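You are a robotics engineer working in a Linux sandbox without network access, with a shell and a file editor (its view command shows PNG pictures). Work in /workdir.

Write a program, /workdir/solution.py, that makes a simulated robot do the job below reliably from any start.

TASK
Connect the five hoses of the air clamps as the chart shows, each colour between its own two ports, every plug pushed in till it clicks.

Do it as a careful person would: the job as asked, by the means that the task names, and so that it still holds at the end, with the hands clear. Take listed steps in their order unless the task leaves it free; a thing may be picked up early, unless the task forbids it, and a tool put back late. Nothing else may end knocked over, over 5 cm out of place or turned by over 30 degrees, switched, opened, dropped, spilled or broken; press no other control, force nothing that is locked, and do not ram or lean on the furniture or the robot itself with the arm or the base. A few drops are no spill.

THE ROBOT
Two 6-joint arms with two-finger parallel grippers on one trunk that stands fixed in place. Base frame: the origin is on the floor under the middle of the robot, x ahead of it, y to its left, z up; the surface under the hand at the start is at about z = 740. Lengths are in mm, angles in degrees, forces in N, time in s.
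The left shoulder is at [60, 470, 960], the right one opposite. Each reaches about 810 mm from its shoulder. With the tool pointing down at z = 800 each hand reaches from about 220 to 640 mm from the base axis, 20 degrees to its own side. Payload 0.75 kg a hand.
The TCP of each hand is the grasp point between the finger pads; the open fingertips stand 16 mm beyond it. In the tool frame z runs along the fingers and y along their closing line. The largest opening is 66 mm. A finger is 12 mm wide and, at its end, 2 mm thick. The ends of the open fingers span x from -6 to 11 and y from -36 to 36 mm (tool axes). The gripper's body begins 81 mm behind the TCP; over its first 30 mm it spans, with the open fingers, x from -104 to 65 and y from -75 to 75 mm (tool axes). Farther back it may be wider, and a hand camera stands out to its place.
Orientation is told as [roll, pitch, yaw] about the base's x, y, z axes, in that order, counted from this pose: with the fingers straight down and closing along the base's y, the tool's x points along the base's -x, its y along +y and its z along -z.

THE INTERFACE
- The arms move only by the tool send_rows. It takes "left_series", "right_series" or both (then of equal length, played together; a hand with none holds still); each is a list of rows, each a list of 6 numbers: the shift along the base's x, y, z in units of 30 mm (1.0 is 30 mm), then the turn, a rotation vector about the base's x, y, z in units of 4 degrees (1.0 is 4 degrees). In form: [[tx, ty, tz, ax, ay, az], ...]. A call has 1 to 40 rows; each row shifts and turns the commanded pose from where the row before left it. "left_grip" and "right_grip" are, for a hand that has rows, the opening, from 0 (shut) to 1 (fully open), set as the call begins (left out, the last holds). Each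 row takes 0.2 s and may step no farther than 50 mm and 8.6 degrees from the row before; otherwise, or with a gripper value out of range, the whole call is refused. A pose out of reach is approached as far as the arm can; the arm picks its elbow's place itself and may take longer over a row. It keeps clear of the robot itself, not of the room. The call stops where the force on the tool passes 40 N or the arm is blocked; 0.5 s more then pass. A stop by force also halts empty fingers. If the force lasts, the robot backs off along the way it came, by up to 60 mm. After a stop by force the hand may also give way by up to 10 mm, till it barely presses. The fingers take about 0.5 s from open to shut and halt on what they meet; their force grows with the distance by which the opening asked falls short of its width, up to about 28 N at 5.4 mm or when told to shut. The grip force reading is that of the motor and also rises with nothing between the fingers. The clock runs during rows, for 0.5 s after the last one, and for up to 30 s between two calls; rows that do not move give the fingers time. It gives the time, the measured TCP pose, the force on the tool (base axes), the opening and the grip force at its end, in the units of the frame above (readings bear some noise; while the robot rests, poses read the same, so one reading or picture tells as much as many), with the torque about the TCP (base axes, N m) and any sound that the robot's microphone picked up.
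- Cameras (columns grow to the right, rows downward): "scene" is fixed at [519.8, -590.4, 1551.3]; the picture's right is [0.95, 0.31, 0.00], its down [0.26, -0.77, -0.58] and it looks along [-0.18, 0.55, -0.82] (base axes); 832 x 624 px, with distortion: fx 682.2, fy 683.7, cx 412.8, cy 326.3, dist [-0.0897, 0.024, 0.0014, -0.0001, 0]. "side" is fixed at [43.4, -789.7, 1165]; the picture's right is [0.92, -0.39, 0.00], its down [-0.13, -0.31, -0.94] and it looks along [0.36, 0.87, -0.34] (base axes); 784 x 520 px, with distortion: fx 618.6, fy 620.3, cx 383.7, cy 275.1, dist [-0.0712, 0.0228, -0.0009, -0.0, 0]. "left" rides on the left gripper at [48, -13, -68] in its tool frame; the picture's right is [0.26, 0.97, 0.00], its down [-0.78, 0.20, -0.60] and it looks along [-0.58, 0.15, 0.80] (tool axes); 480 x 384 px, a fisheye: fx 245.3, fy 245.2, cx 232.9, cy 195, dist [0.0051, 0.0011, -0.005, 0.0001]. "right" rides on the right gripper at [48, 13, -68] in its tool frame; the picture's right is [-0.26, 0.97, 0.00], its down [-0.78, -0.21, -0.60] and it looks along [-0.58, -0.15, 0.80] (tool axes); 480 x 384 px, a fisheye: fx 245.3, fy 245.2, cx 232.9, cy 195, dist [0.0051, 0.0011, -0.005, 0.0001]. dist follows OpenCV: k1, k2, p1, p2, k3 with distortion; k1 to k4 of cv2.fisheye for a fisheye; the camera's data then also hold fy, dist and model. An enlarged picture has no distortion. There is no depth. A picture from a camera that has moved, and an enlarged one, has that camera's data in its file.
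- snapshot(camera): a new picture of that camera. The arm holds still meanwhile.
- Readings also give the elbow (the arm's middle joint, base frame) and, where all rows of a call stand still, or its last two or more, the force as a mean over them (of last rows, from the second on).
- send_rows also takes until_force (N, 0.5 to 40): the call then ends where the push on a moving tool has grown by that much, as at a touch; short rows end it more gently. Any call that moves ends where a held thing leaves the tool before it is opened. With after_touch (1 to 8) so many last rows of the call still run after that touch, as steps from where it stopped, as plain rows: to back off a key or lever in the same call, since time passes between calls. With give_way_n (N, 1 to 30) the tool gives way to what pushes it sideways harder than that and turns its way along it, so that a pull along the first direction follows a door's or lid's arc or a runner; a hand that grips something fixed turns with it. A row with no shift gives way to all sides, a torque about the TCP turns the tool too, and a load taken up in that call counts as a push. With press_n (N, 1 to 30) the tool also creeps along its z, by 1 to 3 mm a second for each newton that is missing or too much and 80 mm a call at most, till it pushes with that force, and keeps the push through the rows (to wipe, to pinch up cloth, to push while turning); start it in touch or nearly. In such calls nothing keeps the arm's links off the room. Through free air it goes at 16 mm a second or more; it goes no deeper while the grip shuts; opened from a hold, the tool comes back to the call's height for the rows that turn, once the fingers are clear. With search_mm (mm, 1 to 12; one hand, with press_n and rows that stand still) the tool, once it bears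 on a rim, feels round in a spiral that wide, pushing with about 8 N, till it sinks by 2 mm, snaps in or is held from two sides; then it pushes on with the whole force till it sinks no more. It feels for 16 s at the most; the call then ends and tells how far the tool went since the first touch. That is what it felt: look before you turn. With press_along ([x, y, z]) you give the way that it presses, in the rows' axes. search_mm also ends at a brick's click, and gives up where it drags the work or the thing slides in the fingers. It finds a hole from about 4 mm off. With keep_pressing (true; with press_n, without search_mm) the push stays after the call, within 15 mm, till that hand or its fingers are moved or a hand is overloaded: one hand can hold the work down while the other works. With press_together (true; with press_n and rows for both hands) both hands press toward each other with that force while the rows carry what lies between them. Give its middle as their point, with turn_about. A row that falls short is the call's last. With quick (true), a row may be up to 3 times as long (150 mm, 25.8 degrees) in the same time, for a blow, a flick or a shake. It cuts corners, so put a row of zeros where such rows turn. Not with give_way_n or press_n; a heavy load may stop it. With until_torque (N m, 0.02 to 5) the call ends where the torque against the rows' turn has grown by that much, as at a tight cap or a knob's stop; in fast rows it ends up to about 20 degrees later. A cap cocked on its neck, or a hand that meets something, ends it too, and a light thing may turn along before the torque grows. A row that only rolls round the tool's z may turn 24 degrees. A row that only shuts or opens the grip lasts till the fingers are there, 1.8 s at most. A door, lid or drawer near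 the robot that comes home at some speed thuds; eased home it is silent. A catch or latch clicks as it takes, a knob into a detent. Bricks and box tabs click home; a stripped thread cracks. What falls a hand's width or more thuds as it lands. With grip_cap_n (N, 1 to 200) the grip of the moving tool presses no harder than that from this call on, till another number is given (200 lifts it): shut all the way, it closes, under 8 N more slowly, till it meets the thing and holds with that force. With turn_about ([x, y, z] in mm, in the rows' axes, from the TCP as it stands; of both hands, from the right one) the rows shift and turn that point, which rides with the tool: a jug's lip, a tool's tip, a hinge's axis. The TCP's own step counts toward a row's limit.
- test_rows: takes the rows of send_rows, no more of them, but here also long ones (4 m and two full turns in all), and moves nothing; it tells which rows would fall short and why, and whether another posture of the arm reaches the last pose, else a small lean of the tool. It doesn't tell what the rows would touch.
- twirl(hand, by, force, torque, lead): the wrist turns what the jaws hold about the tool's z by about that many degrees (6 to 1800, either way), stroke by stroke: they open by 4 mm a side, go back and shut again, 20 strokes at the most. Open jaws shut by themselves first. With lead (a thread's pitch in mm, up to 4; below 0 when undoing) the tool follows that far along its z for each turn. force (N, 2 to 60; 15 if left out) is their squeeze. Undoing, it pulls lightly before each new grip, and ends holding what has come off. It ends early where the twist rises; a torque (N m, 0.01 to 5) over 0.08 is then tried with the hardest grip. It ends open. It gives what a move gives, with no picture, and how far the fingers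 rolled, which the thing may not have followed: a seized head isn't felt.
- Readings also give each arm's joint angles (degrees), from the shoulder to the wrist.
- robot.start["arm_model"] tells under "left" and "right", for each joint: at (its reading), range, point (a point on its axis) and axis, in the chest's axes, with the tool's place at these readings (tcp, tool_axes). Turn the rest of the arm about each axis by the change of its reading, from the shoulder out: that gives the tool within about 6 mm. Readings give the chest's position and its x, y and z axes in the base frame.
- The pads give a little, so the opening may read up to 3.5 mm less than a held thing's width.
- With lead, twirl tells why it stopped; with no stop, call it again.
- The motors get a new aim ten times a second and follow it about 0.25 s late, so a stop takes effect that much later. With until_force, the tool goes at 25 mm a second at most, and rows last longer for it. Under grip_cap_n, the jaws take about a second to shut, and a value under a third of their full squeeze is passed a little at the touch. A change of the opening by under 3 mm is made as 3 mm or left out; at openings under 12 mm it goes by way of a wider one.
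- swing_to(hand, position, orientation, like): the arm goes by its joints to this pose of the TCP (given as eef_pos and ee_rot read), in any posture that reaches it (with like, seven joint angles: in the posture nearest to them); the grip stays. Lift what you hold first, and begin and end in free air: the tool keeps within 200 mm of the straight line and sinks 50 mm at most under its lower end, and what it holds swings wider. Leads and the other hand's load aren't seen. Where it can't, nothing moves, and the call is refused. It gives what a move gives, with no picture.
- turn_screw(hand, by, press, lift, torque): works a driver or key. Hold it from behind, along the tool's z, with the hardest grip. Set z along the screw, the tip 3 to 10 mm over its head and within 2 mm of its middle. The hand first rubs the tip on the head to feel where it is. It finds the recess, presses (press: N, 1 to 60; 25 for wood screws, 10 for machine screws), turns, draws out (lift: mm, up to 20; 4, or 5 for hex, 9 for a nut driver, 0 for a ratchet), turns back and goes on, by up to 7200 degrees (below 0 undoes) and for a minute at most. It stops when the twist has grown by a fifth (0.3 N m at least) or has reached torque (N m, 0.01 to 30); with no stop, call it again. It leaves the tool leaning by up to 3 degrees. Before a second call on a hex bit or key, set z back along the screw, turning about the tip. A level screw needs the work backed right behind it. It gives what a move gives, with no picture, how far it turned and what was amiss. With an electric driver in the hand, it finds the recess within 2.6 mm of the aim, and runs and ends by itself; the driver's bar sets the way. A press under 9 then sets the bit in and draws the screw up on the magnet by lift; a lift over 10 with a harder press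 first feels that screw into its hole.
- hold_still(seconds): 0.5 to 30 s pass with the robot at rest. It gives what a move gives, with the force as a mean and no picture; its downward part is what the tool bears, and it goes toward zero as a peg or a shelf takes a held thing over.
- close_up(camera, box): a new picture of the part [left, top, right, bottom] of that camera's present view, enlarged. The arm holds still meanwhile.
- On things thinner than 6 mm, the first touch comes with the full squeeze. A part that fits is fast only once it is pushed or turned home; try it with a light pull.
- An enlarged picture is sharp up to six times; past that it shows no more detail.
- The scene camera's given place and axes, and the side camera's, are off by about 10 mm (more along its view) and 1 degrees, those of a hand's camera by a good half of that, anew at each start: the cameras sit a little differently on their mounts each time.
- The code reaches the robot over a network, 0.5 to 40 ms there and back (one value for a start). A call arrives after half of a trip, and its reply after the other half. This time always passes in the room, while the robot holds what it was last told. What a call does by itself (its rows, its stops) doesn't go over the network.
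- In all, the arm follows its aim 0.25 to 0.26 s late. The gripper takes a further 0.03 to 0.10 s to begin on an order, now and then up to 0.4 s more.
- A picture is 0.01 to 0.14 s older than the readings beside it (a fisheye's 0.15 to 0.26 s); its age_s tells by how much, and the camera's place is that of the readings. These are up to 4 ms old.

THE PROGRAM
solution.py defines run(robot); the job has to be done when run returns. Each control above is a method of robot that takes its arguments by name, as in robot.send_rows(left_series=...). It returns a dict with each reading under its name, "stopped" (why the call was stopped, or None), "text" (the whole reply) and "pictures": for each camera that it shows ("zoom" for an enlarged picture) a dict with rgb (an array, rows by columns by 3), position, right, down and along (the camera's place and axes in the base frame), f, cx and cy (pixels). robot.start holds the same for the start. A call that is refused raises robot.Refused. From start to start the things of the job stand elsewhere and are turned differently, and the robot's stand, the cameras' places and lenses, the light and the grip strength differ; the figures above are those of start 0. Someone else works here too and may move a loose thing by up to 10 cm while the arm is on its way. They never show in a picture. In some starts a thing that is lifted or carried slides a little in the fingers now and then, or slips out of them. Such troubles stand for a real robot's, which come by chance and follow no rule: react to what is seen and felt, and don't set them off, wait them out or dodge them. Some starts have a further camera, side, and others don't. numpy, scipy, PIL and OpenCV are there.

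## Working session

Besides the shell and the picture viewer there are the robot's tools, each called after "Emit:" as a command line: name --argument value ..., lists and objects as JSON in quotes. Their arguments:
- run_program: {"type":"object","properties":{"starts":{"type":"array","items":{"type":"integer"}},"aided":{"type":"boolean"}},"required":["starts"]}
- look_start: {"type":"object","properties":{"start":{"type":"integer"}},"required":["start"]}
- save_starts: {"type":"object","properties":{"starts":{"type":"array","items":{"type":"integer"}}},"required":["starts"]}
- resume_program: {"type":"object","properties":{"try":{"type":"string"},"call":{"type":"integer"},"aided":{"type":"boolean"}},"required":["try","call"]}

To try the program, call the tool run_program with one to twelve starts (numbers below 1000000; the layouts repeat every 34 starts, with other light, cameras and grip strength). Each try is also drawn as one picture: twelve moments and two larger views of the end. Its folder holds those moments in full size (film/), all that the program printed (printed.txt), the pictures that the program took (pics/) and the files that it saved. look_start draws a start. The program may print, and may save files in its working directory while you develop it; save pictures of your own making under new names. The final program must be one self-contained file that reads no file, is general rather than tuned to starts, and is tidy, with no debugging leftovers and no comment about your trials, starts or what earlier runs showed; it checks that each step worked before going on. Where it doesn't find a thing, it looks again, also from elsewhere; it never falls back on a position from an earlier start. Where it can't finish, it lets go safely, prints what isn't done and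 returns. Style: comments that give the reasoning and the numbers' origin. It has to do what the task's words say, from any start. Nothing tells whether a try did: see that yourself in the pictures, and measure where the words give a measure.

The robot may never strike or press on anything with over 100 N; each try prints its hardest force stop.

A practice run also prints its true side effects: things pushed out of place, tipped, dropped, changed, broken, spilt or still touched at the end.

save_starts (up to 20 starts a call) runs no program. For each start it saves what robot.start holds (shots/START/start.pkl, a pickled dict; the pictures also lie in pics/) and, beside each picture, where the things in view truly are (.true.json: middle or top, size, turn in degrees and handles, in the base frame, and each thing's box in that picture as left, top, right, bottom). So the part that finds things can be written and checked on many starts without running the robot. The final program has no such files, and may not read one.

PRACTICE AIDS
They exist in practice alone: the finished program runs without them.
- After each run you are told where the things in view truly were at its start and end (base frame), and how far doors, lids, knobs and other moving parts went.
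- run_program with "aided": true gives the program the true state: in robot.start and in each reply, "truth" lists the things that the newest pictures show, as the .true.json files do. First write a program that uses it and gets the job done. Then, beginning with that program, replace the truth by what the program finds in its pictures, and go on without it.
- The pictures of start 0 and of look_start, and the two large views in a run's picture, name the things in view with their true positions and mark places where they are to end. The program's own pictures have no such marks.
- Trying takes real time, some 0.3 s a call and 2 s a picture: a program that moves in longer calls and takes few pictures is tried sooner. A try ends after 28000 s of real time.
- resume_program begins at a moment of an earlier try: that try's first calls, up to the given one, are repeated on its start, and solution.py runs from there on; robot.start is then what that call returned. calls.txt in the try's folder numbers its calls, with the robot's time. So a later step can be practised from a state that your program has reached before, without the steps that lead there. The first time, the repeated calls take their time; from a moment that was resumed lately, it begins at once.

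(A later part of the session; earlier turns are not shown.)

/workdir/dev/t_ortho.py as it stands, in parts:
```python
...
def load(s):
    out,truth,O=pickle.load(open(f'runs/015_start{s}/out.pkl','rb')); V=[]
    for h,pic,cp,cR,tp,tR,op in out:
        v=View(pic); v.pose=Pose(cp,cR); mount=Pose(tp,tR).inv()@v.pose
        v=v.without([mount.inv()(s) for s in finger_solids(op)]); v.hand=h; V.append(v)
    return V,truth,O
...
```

Emit:
run_program --starts '[10223,10224,10225,10226,10227,10228,10229,10231,10232,10233,10208,10214]'

```text
start 10223: the program ran to its end; ended at 722 s after 497 calls; force stops 2, the hardest at 40 N; side effects: none; picture: runs/030_start10223/film.png
truly, at the start (base frame, mm): green air hose middle [320.0, -180.0, 744.0]; green hose plug middle [308.0, 56.0, 747.0], turned 0.0 degrees; green hose plug middle [332.0, -416.0, 747.0], turned -5.0 degrees; red air hose middle [348.0, 47.0, 746.0]; red hose plug middle [333.0, 281.0, 747.0], turned 149.0 degrees; red hose plug middle [403.0, -181.0, 753.0], turned -3.0 degrees; yellow air hose middle [409.0, -149.0, 744.0]; yellow hose plug middle [430.0, 85.0, 747.0], turned 52.0 degrees; yellow hose plug middle [420.0, -384.0, 747.0], turned 128.0 degrees; blue air hose middle [360.0, -30.0, 744.0]; blue hose plug middle [379.0, 205.0, 747.0], turned 68.0 degrees; blue hose plug middle [341.0, -266.0, 747.0], turned -8.0 degrees; white air hose middle [464.0, 65.0, 744.0]; white hose plug middle [471.0, 301.0, 747.0], turned -48.0 degrees; white hose plug middle [457.0, -171.0, 747.0], turned 19.0 degrees; hose chart middle [691.0, -23.0, 963.0], turned -90.0 degrees
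truly, at the end (base frame, mm): green air hose middle [373.0, -231.0, 763.0]; green hose plug middle [490.0, -127.0, 780.0], turned -54.0 degrees; green hose plug middle [490.0, -335.0, 779.0], turned 99.0 degrees; red air hose middle [380.0, 186.0, 766.0]; red hose plug middle [490.0, 315.0, 780.0], turned 87.0 degrees; red hose plug middle [490.0, 57.0, 780.0], turned -99.0 degrees; yellow air hose middle [370.0, -173.0, 760.0]; yellow hose plug middle [489.0, -81.0, 780.0], turned -77.0 degrees; yellow hose plug middle [490.0, -265.0, 779.0], turned -98.0 degrees; blue air hose middle [376.0, 128.0, 763.0]; blue hose plug middle [490.0, 245.0, 780.0], turned 88.0 degrees; blue hose plug middle [490.0, 11.0, 780.0], turned -89.0 degrees; white air hose middle [371.0, 57.0, 760.0]; white hose plug middle [490.0, 150.0, 780.0], turned -44.0 degrees; white hose plug middle [490.0, -35.0, 780.0], turned -102.0 degrees; wooden riser middle [335.0, -640.0, 746.0], turned -90.0 degrees
All five hoses are connected.

start 10224: the program ran to its end; ended at 803 s after 542 calls; force stops 2, the hardest at 40 N; side effects: none; picture: runs/030_start10224/film.png
truly, at the start (base frame, mm): green air hose middle [369.0, 78.0, 744.0]; green hose plug middle [366.0, 314.0, 747.0], turned -46.0 degrees; green hose plug middle [373.0, -158.0, 747.0], turned 22.0 degrees; red air hose middle [392.0, 253.0, 744.0]; red hose plug middle [399.0, 489.0, 747.0], turned -37.0 degrees; red hose plug middle [386.0, 17.0, 747.0], turned -90.0 degrees; yellow air hose middle [436.0, 68.0, 744.0]; yellow hose plug middle [442.0, 304.0, 747.0], turned 153.0 degrees; yellow hose plug middle [430.0, -168.0, 747.0], turned 151.0 degrees; blue air hose middle [532.0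, 180.0, 744.0]; blue hose plug middle [535.0, 416.0, 747.0], turned -49.0 degrees; blue hose plug middle [529.0, -56.0, 747.0], turned -33.0 degrees; white air hose middle [497.0, 76.0, 744.0]; white hose plug middle [509.0, 312.0, 747.0], turned -50.0 degrees; white hose plug middle [486.0, -160.0, 747.0], turned 18.0 degrees; hose chart middle [743.0, 65.0, 963.0], turned -90.0 degrees
truly, at the end (base frame, mm): green air hose middle [422.0, -130.0, 763.0]; green hose plug middle [539.0, -27.0, 780.0], turned 87.0 degrees; green hose plug middle [540.0, -235.0, 780.0], turned -125.0 degrees; red air hose middle [429.0, 286.0, 766.0]; red hose plug middle [540.0, 415.0, 780.0], turned 86.0 degrees; red hose plug middle [539.0, 157.0, 780.0], turned 158.0 degrees; yellow air hose middle [421.0, -72.0, 760.0]; yellow hose plug middle [539.0, 19.0, 780.0], turned 89.0 degrees; yellow hose plug middle [540.0, -165.0, 780.0], turned -99.0 degrees; blue air hose middle [426.0, 227.0, 763.0]; blue hose plug middle [539.0, 345.0, 780.0], turned 85.0 degrees; blue hose plug middle [540.0, 111.0, 780.0], turned -106.0 degrees; white air hose middle [420.0, 158.0, 759.0]; white hose plug middle [539.0, 250.0, 780.0], turned -16.0 degrees; white hose plug middle [540.0, 65.0, 779.0], turned -125.0 degrees; wooden riser middle [385.0, -540.0, 746.0], turned -90.0 degrees
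All five hoses are connected.

start 10225: the program ran to its end; ended at 835 s after 585 calls; force stops 4, the hardest at 40 N; side effects: none; picture: runs/030_start10225/film.png
truly, at the start (base frame, mm): green air hose middle [244.0, 20.0, 744.0]; green hose plug middle [230.0, 256.0, 747.0], turned -43.0 degrees; green hose plug middle [258.0, -215.0, 747.0], turned 24.0 degrees; red air hose middle [312.0, 100.0, 744.0]; red hose plug middle [321.0, 336.0, 747.0], turned -38.0 degrees; red hose plug middle [302.0, -136.0, 747.0], turned -91.0 degrees; yellow air hose middle [383.0, -55.0, 746.0]; yellow hose plug middle [453.0, 170.0, 748.0], turned -111.0 degrees; yellow hose plug middle [345.0, -287.0, 747.0], turned 141.0 degrees; blue air hose middle [432.0, 151.0, 744.0]; blue hose plug middle [436.0, 387.0, 747.0], turned 59.0 degrees; blue hose plug middle [420.0, -85.0, 747.0], turned 59.0 degrees; white air hose middle [409.0, -5.0, 744.0]; white hose plug middle [408.0, 231.0, 747.0], turned 71.0 degrees; white hose plug middle [403.0, -241.0, 747.0], turned 48.0 degrees; hose chart middle [643.0, 15.0, 963.0], turned -90.0 degrees
truly, at the end (base frame, mm): green air hose middle [322.0, -181.0, 764.0]; green hose plug middle [440.0, -77.0, 780.0], turned -69.0 degrees; green hose plug middle [439.0, -285.0, 780.0], turned 86.0 degrees; red air hose middle [330.0, 236.0, 767.0]; red hose plug middle [440.0, 365.0, 780.0], turned 87.0 degrees; red hose plug middle [440.0, 107.0, 780.0], turned -103.0 degrees; yellow air hose middle [320.0, -121.0, 760.0]; yellow hose plug middle [440.0, -31.0, 780.0], turned -58.0 degrees; yellow hose plug middle [439.0, -215.0, 780.0], turned -92.0 degrees; blue air hose middle [327.0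, 177.0, 765.0]; blue hose plug middle [440.0, 295.0, 780.0], turned 90.0 degrees; blue hose plug middle [440.0, 61.0, 780.0], turned 90.0 degrees; white air hose middle [321.0, 105.0, 760.0]; white hose plug middle [439.0, 200.0, 779.0], turned 82.0 degrees; white hose plug middle [440.0, 15.0, 780.0], turned 88.0 degrees; wooden riser middle [285.0, -590.0, 746.0], turned -90.0 degrees
All five hoses are connected.

start 10226: the program ran to its end; ended at 1055 s after 712 calls; force stops 0; side effects: none; picture: runs/030_start10226/film.png
truly, at the start (base frame, mm): green air hose middle [279.0, 53.0, 744.0]; green hose plug middle [266.0, 289.0, 747.0], turned 63.0 degrees; green hose plug middle [305.0, -181.0, 747.0], turned 164.0 degrees; red air hose middle [297.0, 125.0, 746.0]; red hose plug middle [332.0, 358.0, 747.0], turned 17.0 degrees; red hose plug middle [219.0, -94.0, 748.0], turned -121.0 degrees; yellow air hose middle [345.0, 36.0, 744.0]; yellow hose plug middle [344.0, 272.0, 747.0], turned 151.0 degrees; yellow hose plug middle [347.0, -200.0, 747.0], turned 154.0 degrees; blue air hose middle [389.0, 193.0, 744.0]; blue hose plug middle [397.0, 428.0, 747.0], turned -50.0 degrees; blue hose plug middle [381.0, -43.0, 747.0], turned -34.0 degrees; white air hose middle [433.0, 60.0, 744.0]; white hose plug middle [425.0, 296.0, 747.0], turned -45.0 degrees; white hose plug middle [441.0, -175.0, 747.0], turned 23.0 degrees; hose chart middle [643.0, 65.0, 963.0], turned -90.0 degrees
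truly, at the end (base frame, mm): green air hose middle [322.0, -131.0, 764.0]; green hose plug middle [440.0, -27.0, 779.0], turned -52.0 degrees; green hose plug middle [439.0, -235.0, 781.0], turned 80.0 degrees; red air hose middle [329.0, 288.0, 765.0]; red hose plug middle [440.0, 415.0, 780.0], turned -88.0 degrees; red hose plug middle [439.0, 157.0, 779.0], turned -92.0 degrees; yellow air hose middle [321.0, -71.0, 760.0]; yellow hose plug middle [440.0, 19.0, 780.0], turned 87.0 degrees; yellow hose plug middle [440.0, -165.0, 780.0], turned -91.0 degrees; blue air hose middle [326.0, 229.0, 764.0]; blue hose plug middle [439.0, 345.0, 779.0], turned 84.0 degrees; blue hose plug middle [440.0, 111.0, 780.0], turned 120.0 degrees; white air hose middle [321.0, 151.0, 764.0]; white hose plug middle [439.0, 250.0, 780.0], turned 90.0 degrees; white hose plug middle [440.0, 65.0, 780.0], turned 90.0 degrees; wooden riser middle [285.0, -540.0, 746.0], turned -90.0 degrees
Looking again: there is no room for the fingers at the red plug.
Looking again: there is no room for the fingers at the white plug.
All five hoses are connected.

start 10227: the program ran to its end; ended at 786 s after 543 calls; force stops 2, the hardest at 40 N; side effects: none; picture: runs/030_start10227/film.png
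truly, at the start (base frame, mm): green air hose middle [305.0, -63.0, 744.0]; green hose plug middle [284.0, 172.0, 747.0], turned -42.0 degrees; green hose plug middle [326.0, -298.0, 747.0], turned 26.0 degrees; red air hose middle [334.0, 63.0, 744.0]; red hose plug middle [333.0, 299.0, 747.0], turned -35.0 degrees; red hose plug middle [335.0, -173.0, 747.0], turned -89.0 degrees; yellow air hose middle [393.0, -76.0, 744.0]; yellow hose plug middle [398.0, 160.0, 747.0], turned 154.0 degrees; yellow hose plug middle [389.0, -312.0, 747.0], turned 153.0 degrees; blue air hose middle [416.0, 92.0, 744.0]; blue hose plug middle [414.0, 328.0, 747.0], turned -48.0 degrees; blue hose plug middle [418.0, -144.0, 747.0], turned -32.0 degrees; white air hose middle [480.0, 80.0, 744.0]; white hose plug middle [481.0, 316.0, 747.0], turned -47.0 degrees; white hose plug middle [480.0, -156.0, 747.0], turned 21.0 degrees
truly, at the end (base frame, mm): green air hose middle [373.0, -231.0, 764.0]; green hose plug middle [490.0, -127.0, 780.0], turned -87.0 degrees; green hose plug middle [490.0, -335.0, 780.0], turned 106.0 degrees; red air hose middle [380.0, 186.0, 765.0]; red hose plug middle [490.0, 315.0, 780.0], turned 87.0 degrees; red hose plug middle [490.0, 57.0, 780.0], turned -113.0 degrees; yellow air hose middle [370.0, -173.0, 760.0]; yellow hose plug middle [489.0, -81.0, 780.0], turned -54.0 degrees; yellow hose plug middle [489.0, -265.0, 780.0], turned -100.0 degrees; blue air hose middle [376.0, 128.0, 763.0]; blue hose plug middle [490.0, 245.0, 780.0], turned 88.0 degrees; blue hose plug middle [489.0, 11.0, 780.0], turned -88.0 degrees; white air hose middle [371.0, 55.0, 760.0]; white hose plug middle [490.0, 150.0, 780.0], turned 70.0 degrees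; white hose plug middle [490.0, -35.0, 780.0], turned 88.0 degrees; wooden riser middle [335.0, -640.0, 746.0], turned -90.0 degrees
All five hoses are connected.

start 10228: the program ran to its end; ended at 808 s after 552 calls; force stops 0; side effects: none; picture: runs/030_start10228/film.png
truly, at the start (base frame, mm): green air hose middle [308.0, -181.0, 744.0]; green hose plug middle [249.0, 47.0, 747.0], turned 37.0 degrees; green hose plug middle [390.0, -401.0, 747.0], turned 84.0 degrees; red air hose middle [324.0, 126.0, 746.0]; red hose plug middle [323.0, 361.0, 747.0], turned 10.0 degrees; red hose plug middle [371.0, -103.0, 748.0], turned -69.0 degrees; yellow air hose middle [329.0, -118.0, 746.0]; yellow hose plug middle [330.0, 117.0, 747.0], turned 102.0 degrees; yellow hose plug middle [303.0, -351.0, 748.0], turned -104.0 degrees; blue air hose middle [409.0, 93.0, 744.0]; blue hose plug middle [389.0, 328.0, 747.0], turned 75.0 degrees; blue hose plug middle [429.0, -142.0, 747.0], turned 77.0 degrees; white air hose middle [384.0, -70.0, 744.0]; white hose plug middle [378.0, 166.0, 747.0], turned 56.0 degrees; white hose plug middle [381.0, -306.0, 747.0], turned 26.0 degrees; hose chart middle [642.0, -41.0, 963.0], turned -90.0 degrees
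truly, at the end (base frame, mm): green air hose middle [322.0, -231.0, 763.0]; green hose plug middle [439.0, -127.0, 780.0], turned -3.0 degrees; green hose plug middle [439.0, -335.0, 780.0], turned 93.0 degrees; red air hose middle [330.0, 186.0, 765.0]; red hose plug middle [440.0, 315.0, 780.0], turned 85.0 degrees; red hose plug middle [440.0, 57.0, 780.0], turned -91.0 degrees; yellow air hose middle [320.0, -172.0, 760.0]; yellow hose plug middle [440.0, -81.0, 780.0], turned 35.0 degrees; yellow hose plug middle [439.0, -265.0, 780.0], turned -92.0 degrees; blue air hose middle [326.0, 126.0, 762.0]; blue hose plug middle [440.0, 245.0, 780.0], turned 86.0 degrees; blue hose plug middle [439.0, 11.0, 780.0], turned 92.0 degrees; white air hose middle [321.0, 53.0, 761.0]; white hose plug middle [440.0, 150.0, 780.0], turned -33.0 degrees; white hose plug middle [440.0, -35.0, 780.0], turned -82.0 degrees; wooden riser middle [285.0, -640.0, 746.0], turned -90.0 degrees
All five hoses are connected.

start 10229: the program ran to its end; ended at 833 s after 573 calls; force stops 0; side effects: none; picture: runs/030_start10229/film.png
truly, at the start (base frame, mm): green air hose middle [304.0, -190.0, 744.0]; green hose plug middle [280.0, 45.0, 747.0], turned -41.0 degrees; green hose plug middle [328.0, -425.0, 747.0], turned 27.0 degrees; red air hose middle [343.0, 49.0, 744.0]; red hose plug middle [348.0, 285.0, 747.0], turned -37.0 degrees; red hose plug middle [339.0, -187.0, 747.0], turned -90.0 degrees; yellow air hose middle [405.0, -104.0, 744.0]; yellow hose plug middle [401.0, 132.0, 747.0], turned 157.0 degrees; yellow hose plug middle [409.0, -340.0, 747.0], turned 154.0 degrees; blue air hose middle [459.0, 31.0, 744.0]; blue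 hose plug middle [480.0, 266.0, 747.0], turned 151.0 degrees; blue hose plug middle [425.0, -202.0, 747.0], turned 120.0 degrees; white air hose middle [476.0, -69.0, 746.0]; white hose plug middle [422.0, 159.0, 747.0], turned 18.0 degrees; white hose plug middle [483.0, -303.0, 747.0], turned 175.0 degrees; hose chart middle [693.0, -85.0, 963.0], turned -90.0 degrees
truly, at the end (base frame, mm): green air hose middle [373.0, -281.0, 763.0]; green hose plug middle [490.0, -177.0, 779.0], turned -6.0 degrees; green hose plug middle [490.0, -385.0, 780.0], turned 95.0 degrees; red air hose middle [380.0, 135.0, 763.0]; red hose plug middle [490.0, 265.0, 780.0], turned -58.0 degrees; red hose plug middle [490.0, 7.0, 780.0], turned 91.0 degrees; yellow air hose middle [370.0, -222.0, 760.0]; yellow hose plug middle [490.0, -131.0, 780.0], turned -56.0 degrees; yellow hose plug middle [489.0, -315.0, 780.0], turned -120.0 degrees; blue air hose middle [377.0, 76.0, 759.0]; blue hose plug middle [490.0, 195.0, 780.0], turned -38.0 degrees; blue hose plug middle [490.0, -39.0, 780.0], turned -95.0 degrees; white air hose middle [369.0, 9.0, 763.0]; white hose plug middle [489.0, 100.0, 780.0], turned -90.0 degrees; white hose plug middle [489.0, -85.0, 780.0], turned -89.0 degrees; wooden riser middle [335.0, -690.0, 746.0], turned -90.0 degrees
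Looking again: there is no room for the fingers at the white plug.
All five hoses are connected.

start 10231: the program ran to its end; ended at 779 s after 535 calls; force stops 1, the hardest at 40 N; side effects: none; picture: runs/030_start10231/film.png
truly, at the start (base frame, mm): green air hose middle [355.0, -219.0, 747.0]; green hose plug middle [308.0, 11.0, 747.0], turned -171.0 degrees; green hose plug middle [435.0, -440.0, 747.0], turned 24.0 degrees; red air hose middle [303.0, -48.0, 744.0]; red hose plug middle [279.0, 187.0, 747.0], turned 67.0 degrees; red hose plug middle [317.0, -283.0, 747.0], turned 40.0 degrees; yellow air hose middle [365.0, -157.0, 744.0]; yellow hose plug middle [389.0, 78.0, 747.0], turned 141.0 degrees; yellow hose plug middle [336.0, -391.0, 747.0], turned 117.0 degrees; blue air hose middle [463.0, 82.0, 744.0]; blue hose plug middle [441.0, 317.0, 747.0], turned 13.0 degrees; blue hose plug middle [488.0, -153.0, 747.0], turned 88.0 degrees; white air hose middle [457.0, -66.0, 746.0]; white hose plug middle [504.0, 164.0, 748.0], turned -106.0 degrees; white hose plug middle [435.0, -301.0, 747.0], turned 32.0 degrees; hose chart middle [693.0, -85.0, 963.0], turned -90.0 degrees
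truly, at the end (base frame, mm): green air hose middle [373.0, -280.0, 761.0]; green hose plug middle [489.0, -177.0, 780.0], turned 89.0 degrees; green hose plug middle [489.0, -385.0, 780.0], turned 91.0 degrees; red air hose middle [381.0, 136.0, 762.0]; red hose plug middle [490.0, 265.0, 780.0], turned 85.0 degrees; red hose plug middle [490.0, 7.0, 780.0], turned 94.0 degrees; yellow air hose middle [370.0, -224.0, 761.0]; yellow hose plug middle [490.0, -131.0, 780.0], turned 40.0 degrees; yellow hose plug middle [490.0, -315.0, 780.0], turned 130.0 degrees; blue air hose middle [376.0, 79.0, 763.0]; blue hose plug middle [489.0, 195.0, 780.0], turned 51.0 degrees; blue hose plug middle [490.0, -39.0, 780.0], turned 178.0 degrees; white air hose middle [371.0, 8.0, 759.0]; white hose plug middle [490.0, 100.0, 780.0], turned -78.0 degrees; white hose plug middle [490.0, -85.0, 780.0], turned -92.0 degrees; wooden riser middle [335.0, -690.0, 746.0], turned -90.0 degrees
All five hoses are connected.

start 10232: the program ran to its end; ended at 782 s after 530 calls; force stops 1, the hardest at 40 N; side effects: none; picture: runs/030_start10232/film.png
truly, at the start (base frame, mm): green air hose middle [388.0, -163.0, 744.0]; green hose plug middle [365.0, 72.0, 747.0], turned 114.0 degrees; green hose plug middle [407.0, -398.0, 747.0], turned 97.0 degrees; red air hose middle [379.0, 77.0, 744.0]; red hose plug middle [355.0, 312.0, 747.0], turned -6.0 degrees; red hose plug middle [402.0, -157.0, 747.0], turned -180.0 degrees; yellow air hose middle [466.0, -114.0, 744.0]; yellow hose plug middle [446.0, 121.0, 747.0], turned 82.0 degrees; yellow hose plug middle [497.0, -348.0, 747.0], turned 109.0 degrees; blue air hose middle [438.0,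 -6.0, 744.0]; blue hose plug middle [417.0, 229.0, 747.0], turned 57.0 degrees; blue hose plug middle [459.0, -242.0, 747.0], turned 41.0 degrees; white air hose middle [512.0, 66.0, 744.0]; white hose plug middle [520.0, 302.0, 747.0], turned -55.0 degrees; white hose plug middle [504.0, -170.0, 747.0], turned 19.0 degrees; hose chart middle [743.0, 15.0, 963.0], turned -90.0 degrees
truly, at the end (base frame, mm): green air hose middle [423.0, -180.0, 764.0]; green hose plug middle [540.0, -77.0, 780.0], turned -56.0 degrees; green hose plug middle [539.0, -285.0, 780.0], turned -40.0 degrees; red air hose middle [430.0, 237.0, 766.0]; red hose plug middle [540.0, 365.0, 780.0], turned 88.0 degrees; red hose plug middle [540.0, 107.0, 780.0], turned -129.0 degrees; yellow air hose middle [420.0, -123.0, 760.0]; yellow hose plug middle [539.0, -31.0, 780.0], turned 88.0 degrees; yellow hose plug middle [539.0, -215.0, 780.0], turned -144.0 degrees; blue air hose middle [426.0, 177.0, 763.0]; blue hose plug middle [540.0, 295.0, 780.0], turned -47.0 degrees; blue hose plug middle [540.0, 61.0, 780.0], turned 91.0 degrees; white air hose middle [420.0, 103.0, 759.0]; white hose plug middle [539.0, 200.0, 780.0], turned -37.0 degrees; white hose plug middle [539.0, 15.0, 779.0], turned -90.0 degrees; wooden riser middle [385.0, -590.0, 746.0], turned -90.0 degrees
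All five hoses are connected.

start 10233: the program ran to its end; ended at 758 s after 530 calls; force stops 1, the hardest at 40 N; side effects: none; picture: runs/030_start10233/film.png
truly, at the start (base frame, mm): green air hose middle [303.0, -32.0, 744.0]; green hose plug middle [285.0, 204.0, 747.0], turned -43.0 degrees; green hose plug middle [320.0, -267.0, 747.0], turned 25.0 degrees; red air hose middle [330.0, 198.0, 744.0]; red hose plug middle [318.0, 433.0, 747.0], turned -33.0 degrees; red hose plug middle [342.0, -38.0, 747.0], turned -86.0 degrees; yellow air hose middle [406.0, -38.0, 744.0]; yellow hose plug middle [381.0, 196.0, 747.0], turned 40.0 degrees; yellow hose plug middle [431.0, -273.0, 747.0], turned 75.0 degrees; blue air hose middle [425.0, 151.0, 745.0]; blue hose plug middle [450.0, 386.0, 747.0], turned 101.0 degrees; blue hose plug middle [381.0, -80.0, 748.0], turned -107.0 degrees; white air hose middle [461.0, -22.0, 744.0]; white hose plug middle [445.0, 214.0, 747.0], turned -180.0 degrees; white hose plug middle [476.0, -257.0, 747.0], turned 26.0 degrees; hose chart middle [693.0, 15.0, 963.0], turned -90.0 degrees
truly, at the end (base frame, mm): green air hose middle [373.0, -181.0, 764.0]; green hose plug middle [490.0, -77.0, 780.0], turned -14.0 degrees; green hose plug middle [490.0, -285.0, 780.0], turned 89.0 degrees; red air hose middle [379.0, 236.0, 766.0]; red hose plug middle [489.0, 365.0, 780.0], turned 86.0 degrees; red hose plug middle [490.0, 107.0, 780.0], turned 136.0 degrees; yellow air hose middle [371.0, -122.0, 760.0]; yellow hose plug middle [490.0, -31.0, 780.0], turned -65.0 degrees; yellow hose plug middle [490.0, -215.0, 780.0], turned -91.0 degrees; blue air hose middle [375.0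, 179.0, 764.0]; blue hose plug middle [489.0, 295.0, 780.0], turned 83.0 degrees; blue hose plug middle [489.0, 61.0, 780.0], turned -91.0 degrees; white air hose middle [370.0, 111.0, 759.0]; white hose plug middle [489.0, 200.0, 780.0], turned 88.0 degrees; white hose plug middle [490.0, 16.0, 780.0], turned -94.0 degrees; wooden riser middle [335.0, -590.0, 746.0], turned -90.0 degrees
All five hoses are connected.

start 10208: the program ran to its end; ended at 771 s after 516 calls; force stops 0; side effects: none; picture: runs/030_start10208/film.png
truly, at the start (base frame, mm): green air hose middle [236.0, -227.0, 744.0]; green hose plug middle [239.0, 9.0, 747.0], turned -48.0 degrees; green hose plug middle [232.0, -463.0, 747.0], turned 20.0 degrees; red air hose middle [262.0, 0.0, 744.0]; red hose plug middle [243.0, 235.0, 747.0], turned -31.0 degrees; red hose plug middle [281.0, -235.0, 747.0], turned -84.0 degrees; yellow air hose middle [338.0, -87.0, 744.0]; yellow hose plug middle [346.0, 149.0, 747.0], turned 166.0 degrees; yellow hose plug middle [331.0, -323.0, 747.0], turned 130.0 degrees; blue air hose middle [408.0, 21.0, 744.0]; blue hose plug middle [429.0, 256.0, 747.0], turned 71.0 degrees; blue hose plug middle [386.0, -214.0, 747.0], turned 55.0 degrees; white air hose middle [409.0, -105.0, 747.0]; white hose plug middle [355.0, 121.0, 761.0], turned 25.0 degrees; white hose plug middle [401.0, -337.0, 747.0], turned 171.0 degrees; hose chart middle [643.0, -85.0, 963.0], turned -90.0 degrees
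truly, at the end (base frame, mm): green air hose middle [322.0, -279.0, 763.0]; green hose plug middle [440.0, -177.0, 780.0], turned -90.0 degrees; green hose plug middle [440.0, -385.0, 779.0], turned -91.0 degrees; red air hose middle [330.0, 137.0, 760.0]; red hose plug middle [440.0, 265.0, 780.0], turned -87.0 degrees; red hose plug middle [440.0, 7.0, 780.0], turned -92.0 degrees; yellow air hose middle [321.0, -224.0, 760.0]; yellow hose plug middle [439.0, -131.0, 780.0], turned 38.0 degrees; yellow hose plug middle [440.0, -315.0, 780.0], turned 98.0 degrees; blue air hose middle [326.0, 78.0, 764.0]; blue hose plug middle [440.0, 195.0, 780.0], turned -32.0 degrees; blue hose plug middle [440.0, -39.0, 780.0], turned -105.0 degrees; white air hose middle [319.0, 8.0, 762.0]; white hose plug middle [439.0, 100.0, 780.0], turned -90.0 degrees; white hose plug middle [439.0, -85.0, 780.0], turned -90.0 degrees; wooden riser middle [285.0, -690.0, 746.0], turned -90.0 degrees
All five hoses are connected.

start 10214: the program ran to its end; ended at 778 s after 529 calls; force stops 0; side effects: none; picture: runs/030_start10214/film.png
truly, at the start (base frame, mm): green air hose middle [323.0, 61.0, 744.0]; green hose plug middle [297.0, 296.0, 747.0], turned -41.0 degrees; green hose plug middle [348.0, -174.0, 747.0], turned 27.0 degrees; red air hose middle [414.0, 264.0, 744.0]; red hose plug middle [368.0, 494.0, 747.0], turned 13.0 degrees; red hose plug middle [490.0, 41.0, 747.0], turned 41.0 degrees; yellow air hose middle [405.0, -41.0, 744.0]; yellow hose plug middle [378.0, 194.0, 747.0], turned 41.0 degrees; yellow hose plug middle [435.0, -275.0, 747.0], turned 97.0 degrees; blue air hose middle [436.0, 184.0, 747.0]; blue hose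 plug middle [445.0, 420.0, 747.0], turned 179.0 degrees; blue hose plug middle [436.0, -52.0, 747.0], turned -1.0 degrees; white air hose middle [432.0, 72.0, 748.0]; white hose plug middle [500.0, 298.0, 747.0], turned -164.0 degrees; white hose plug middle [379.0, -158.0, 748.0], turned -99.0 degrees; hose chart middle [693.0, 65.0, 963.0], turned -90.0 degrees
truly, at the end (base frame, mm): green air hose middle [373.0, -130.0, 764.0]; green hose plug middle [490.0, -27.0, 780.0], turned -71.0 degrees; green hose plug middle [490.0, -235.0, 780.0], turned 85.0 degrees; red air hose middle [380.0, 285.0, 764.0]; red hose plug middle [489.0, 415.0, 780.0], turned -56.0 degrees; red hose plug middle [490.0, 157.0, 780.0], turned -94.0 degrees; yellow air hose middle [371.0, -73.0, 760.0]; yellow hose plug middle [490.0, 19.0, 780.0], turned 88.0 degrees; yellow hose plug middle [490.0, -165.0, 780.0], turned -112.0 degrees; blue air hose middle [376.0, 228.0, 766.0]; blue hose plug middle [489.0, 345.0, 780.0], turned 90.0 degrees; blue hose plug middle [490.0, 111.0, 780.0], turned 90.0 degrees; white air hose middle [371.0, 160.0, 759.0]; white hose plug middle [490.0, 250.0, 780.0], turned 84.0 degrees; white hose plug middle [489.0, 65.0, 780.0], turned -129.0 degrees; wooden riser middle [335.0, -540.0, 746.0], turned -90.0 degrees
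All five hoses are connected.
```

```bash
cd /workdir && python - <<'E'
import json,glob,pickle,numpy as np
out={}
for f in glob.glob('shots/*/pics/*.true.json'):
    s=int(f.split('/')[1])
    for t in json.load(open(f))['things']:
        if t['name']=='hose chart': out[s]=(t['centre'],t['yaw'])
for s,(c,y) in sorted(out.items()):
    dx=(c[0]-643+25)%50-25; dy=(c[1]+85+25)%50-25
    if dx or dy or y!=-90: print(s,s%34,c,y,dx,dy)
print(len(out))
E
```

```text
20 20 [693.0, -36.0, 963.0] -89.0 0.0 -1.0
23 23 [691.0, -24.0, 963.0] -90.0 -2.0 11.0
27 27 [694.0, -40.0, 963.0] -91.0 1.0 -5.0
28 28 [642.0, -41.0, 963.0] -90.0 -1.0 -6.0
5018 20 [693.0, -36.0, 963.0] -89.0 0.0 -1.0
52
```

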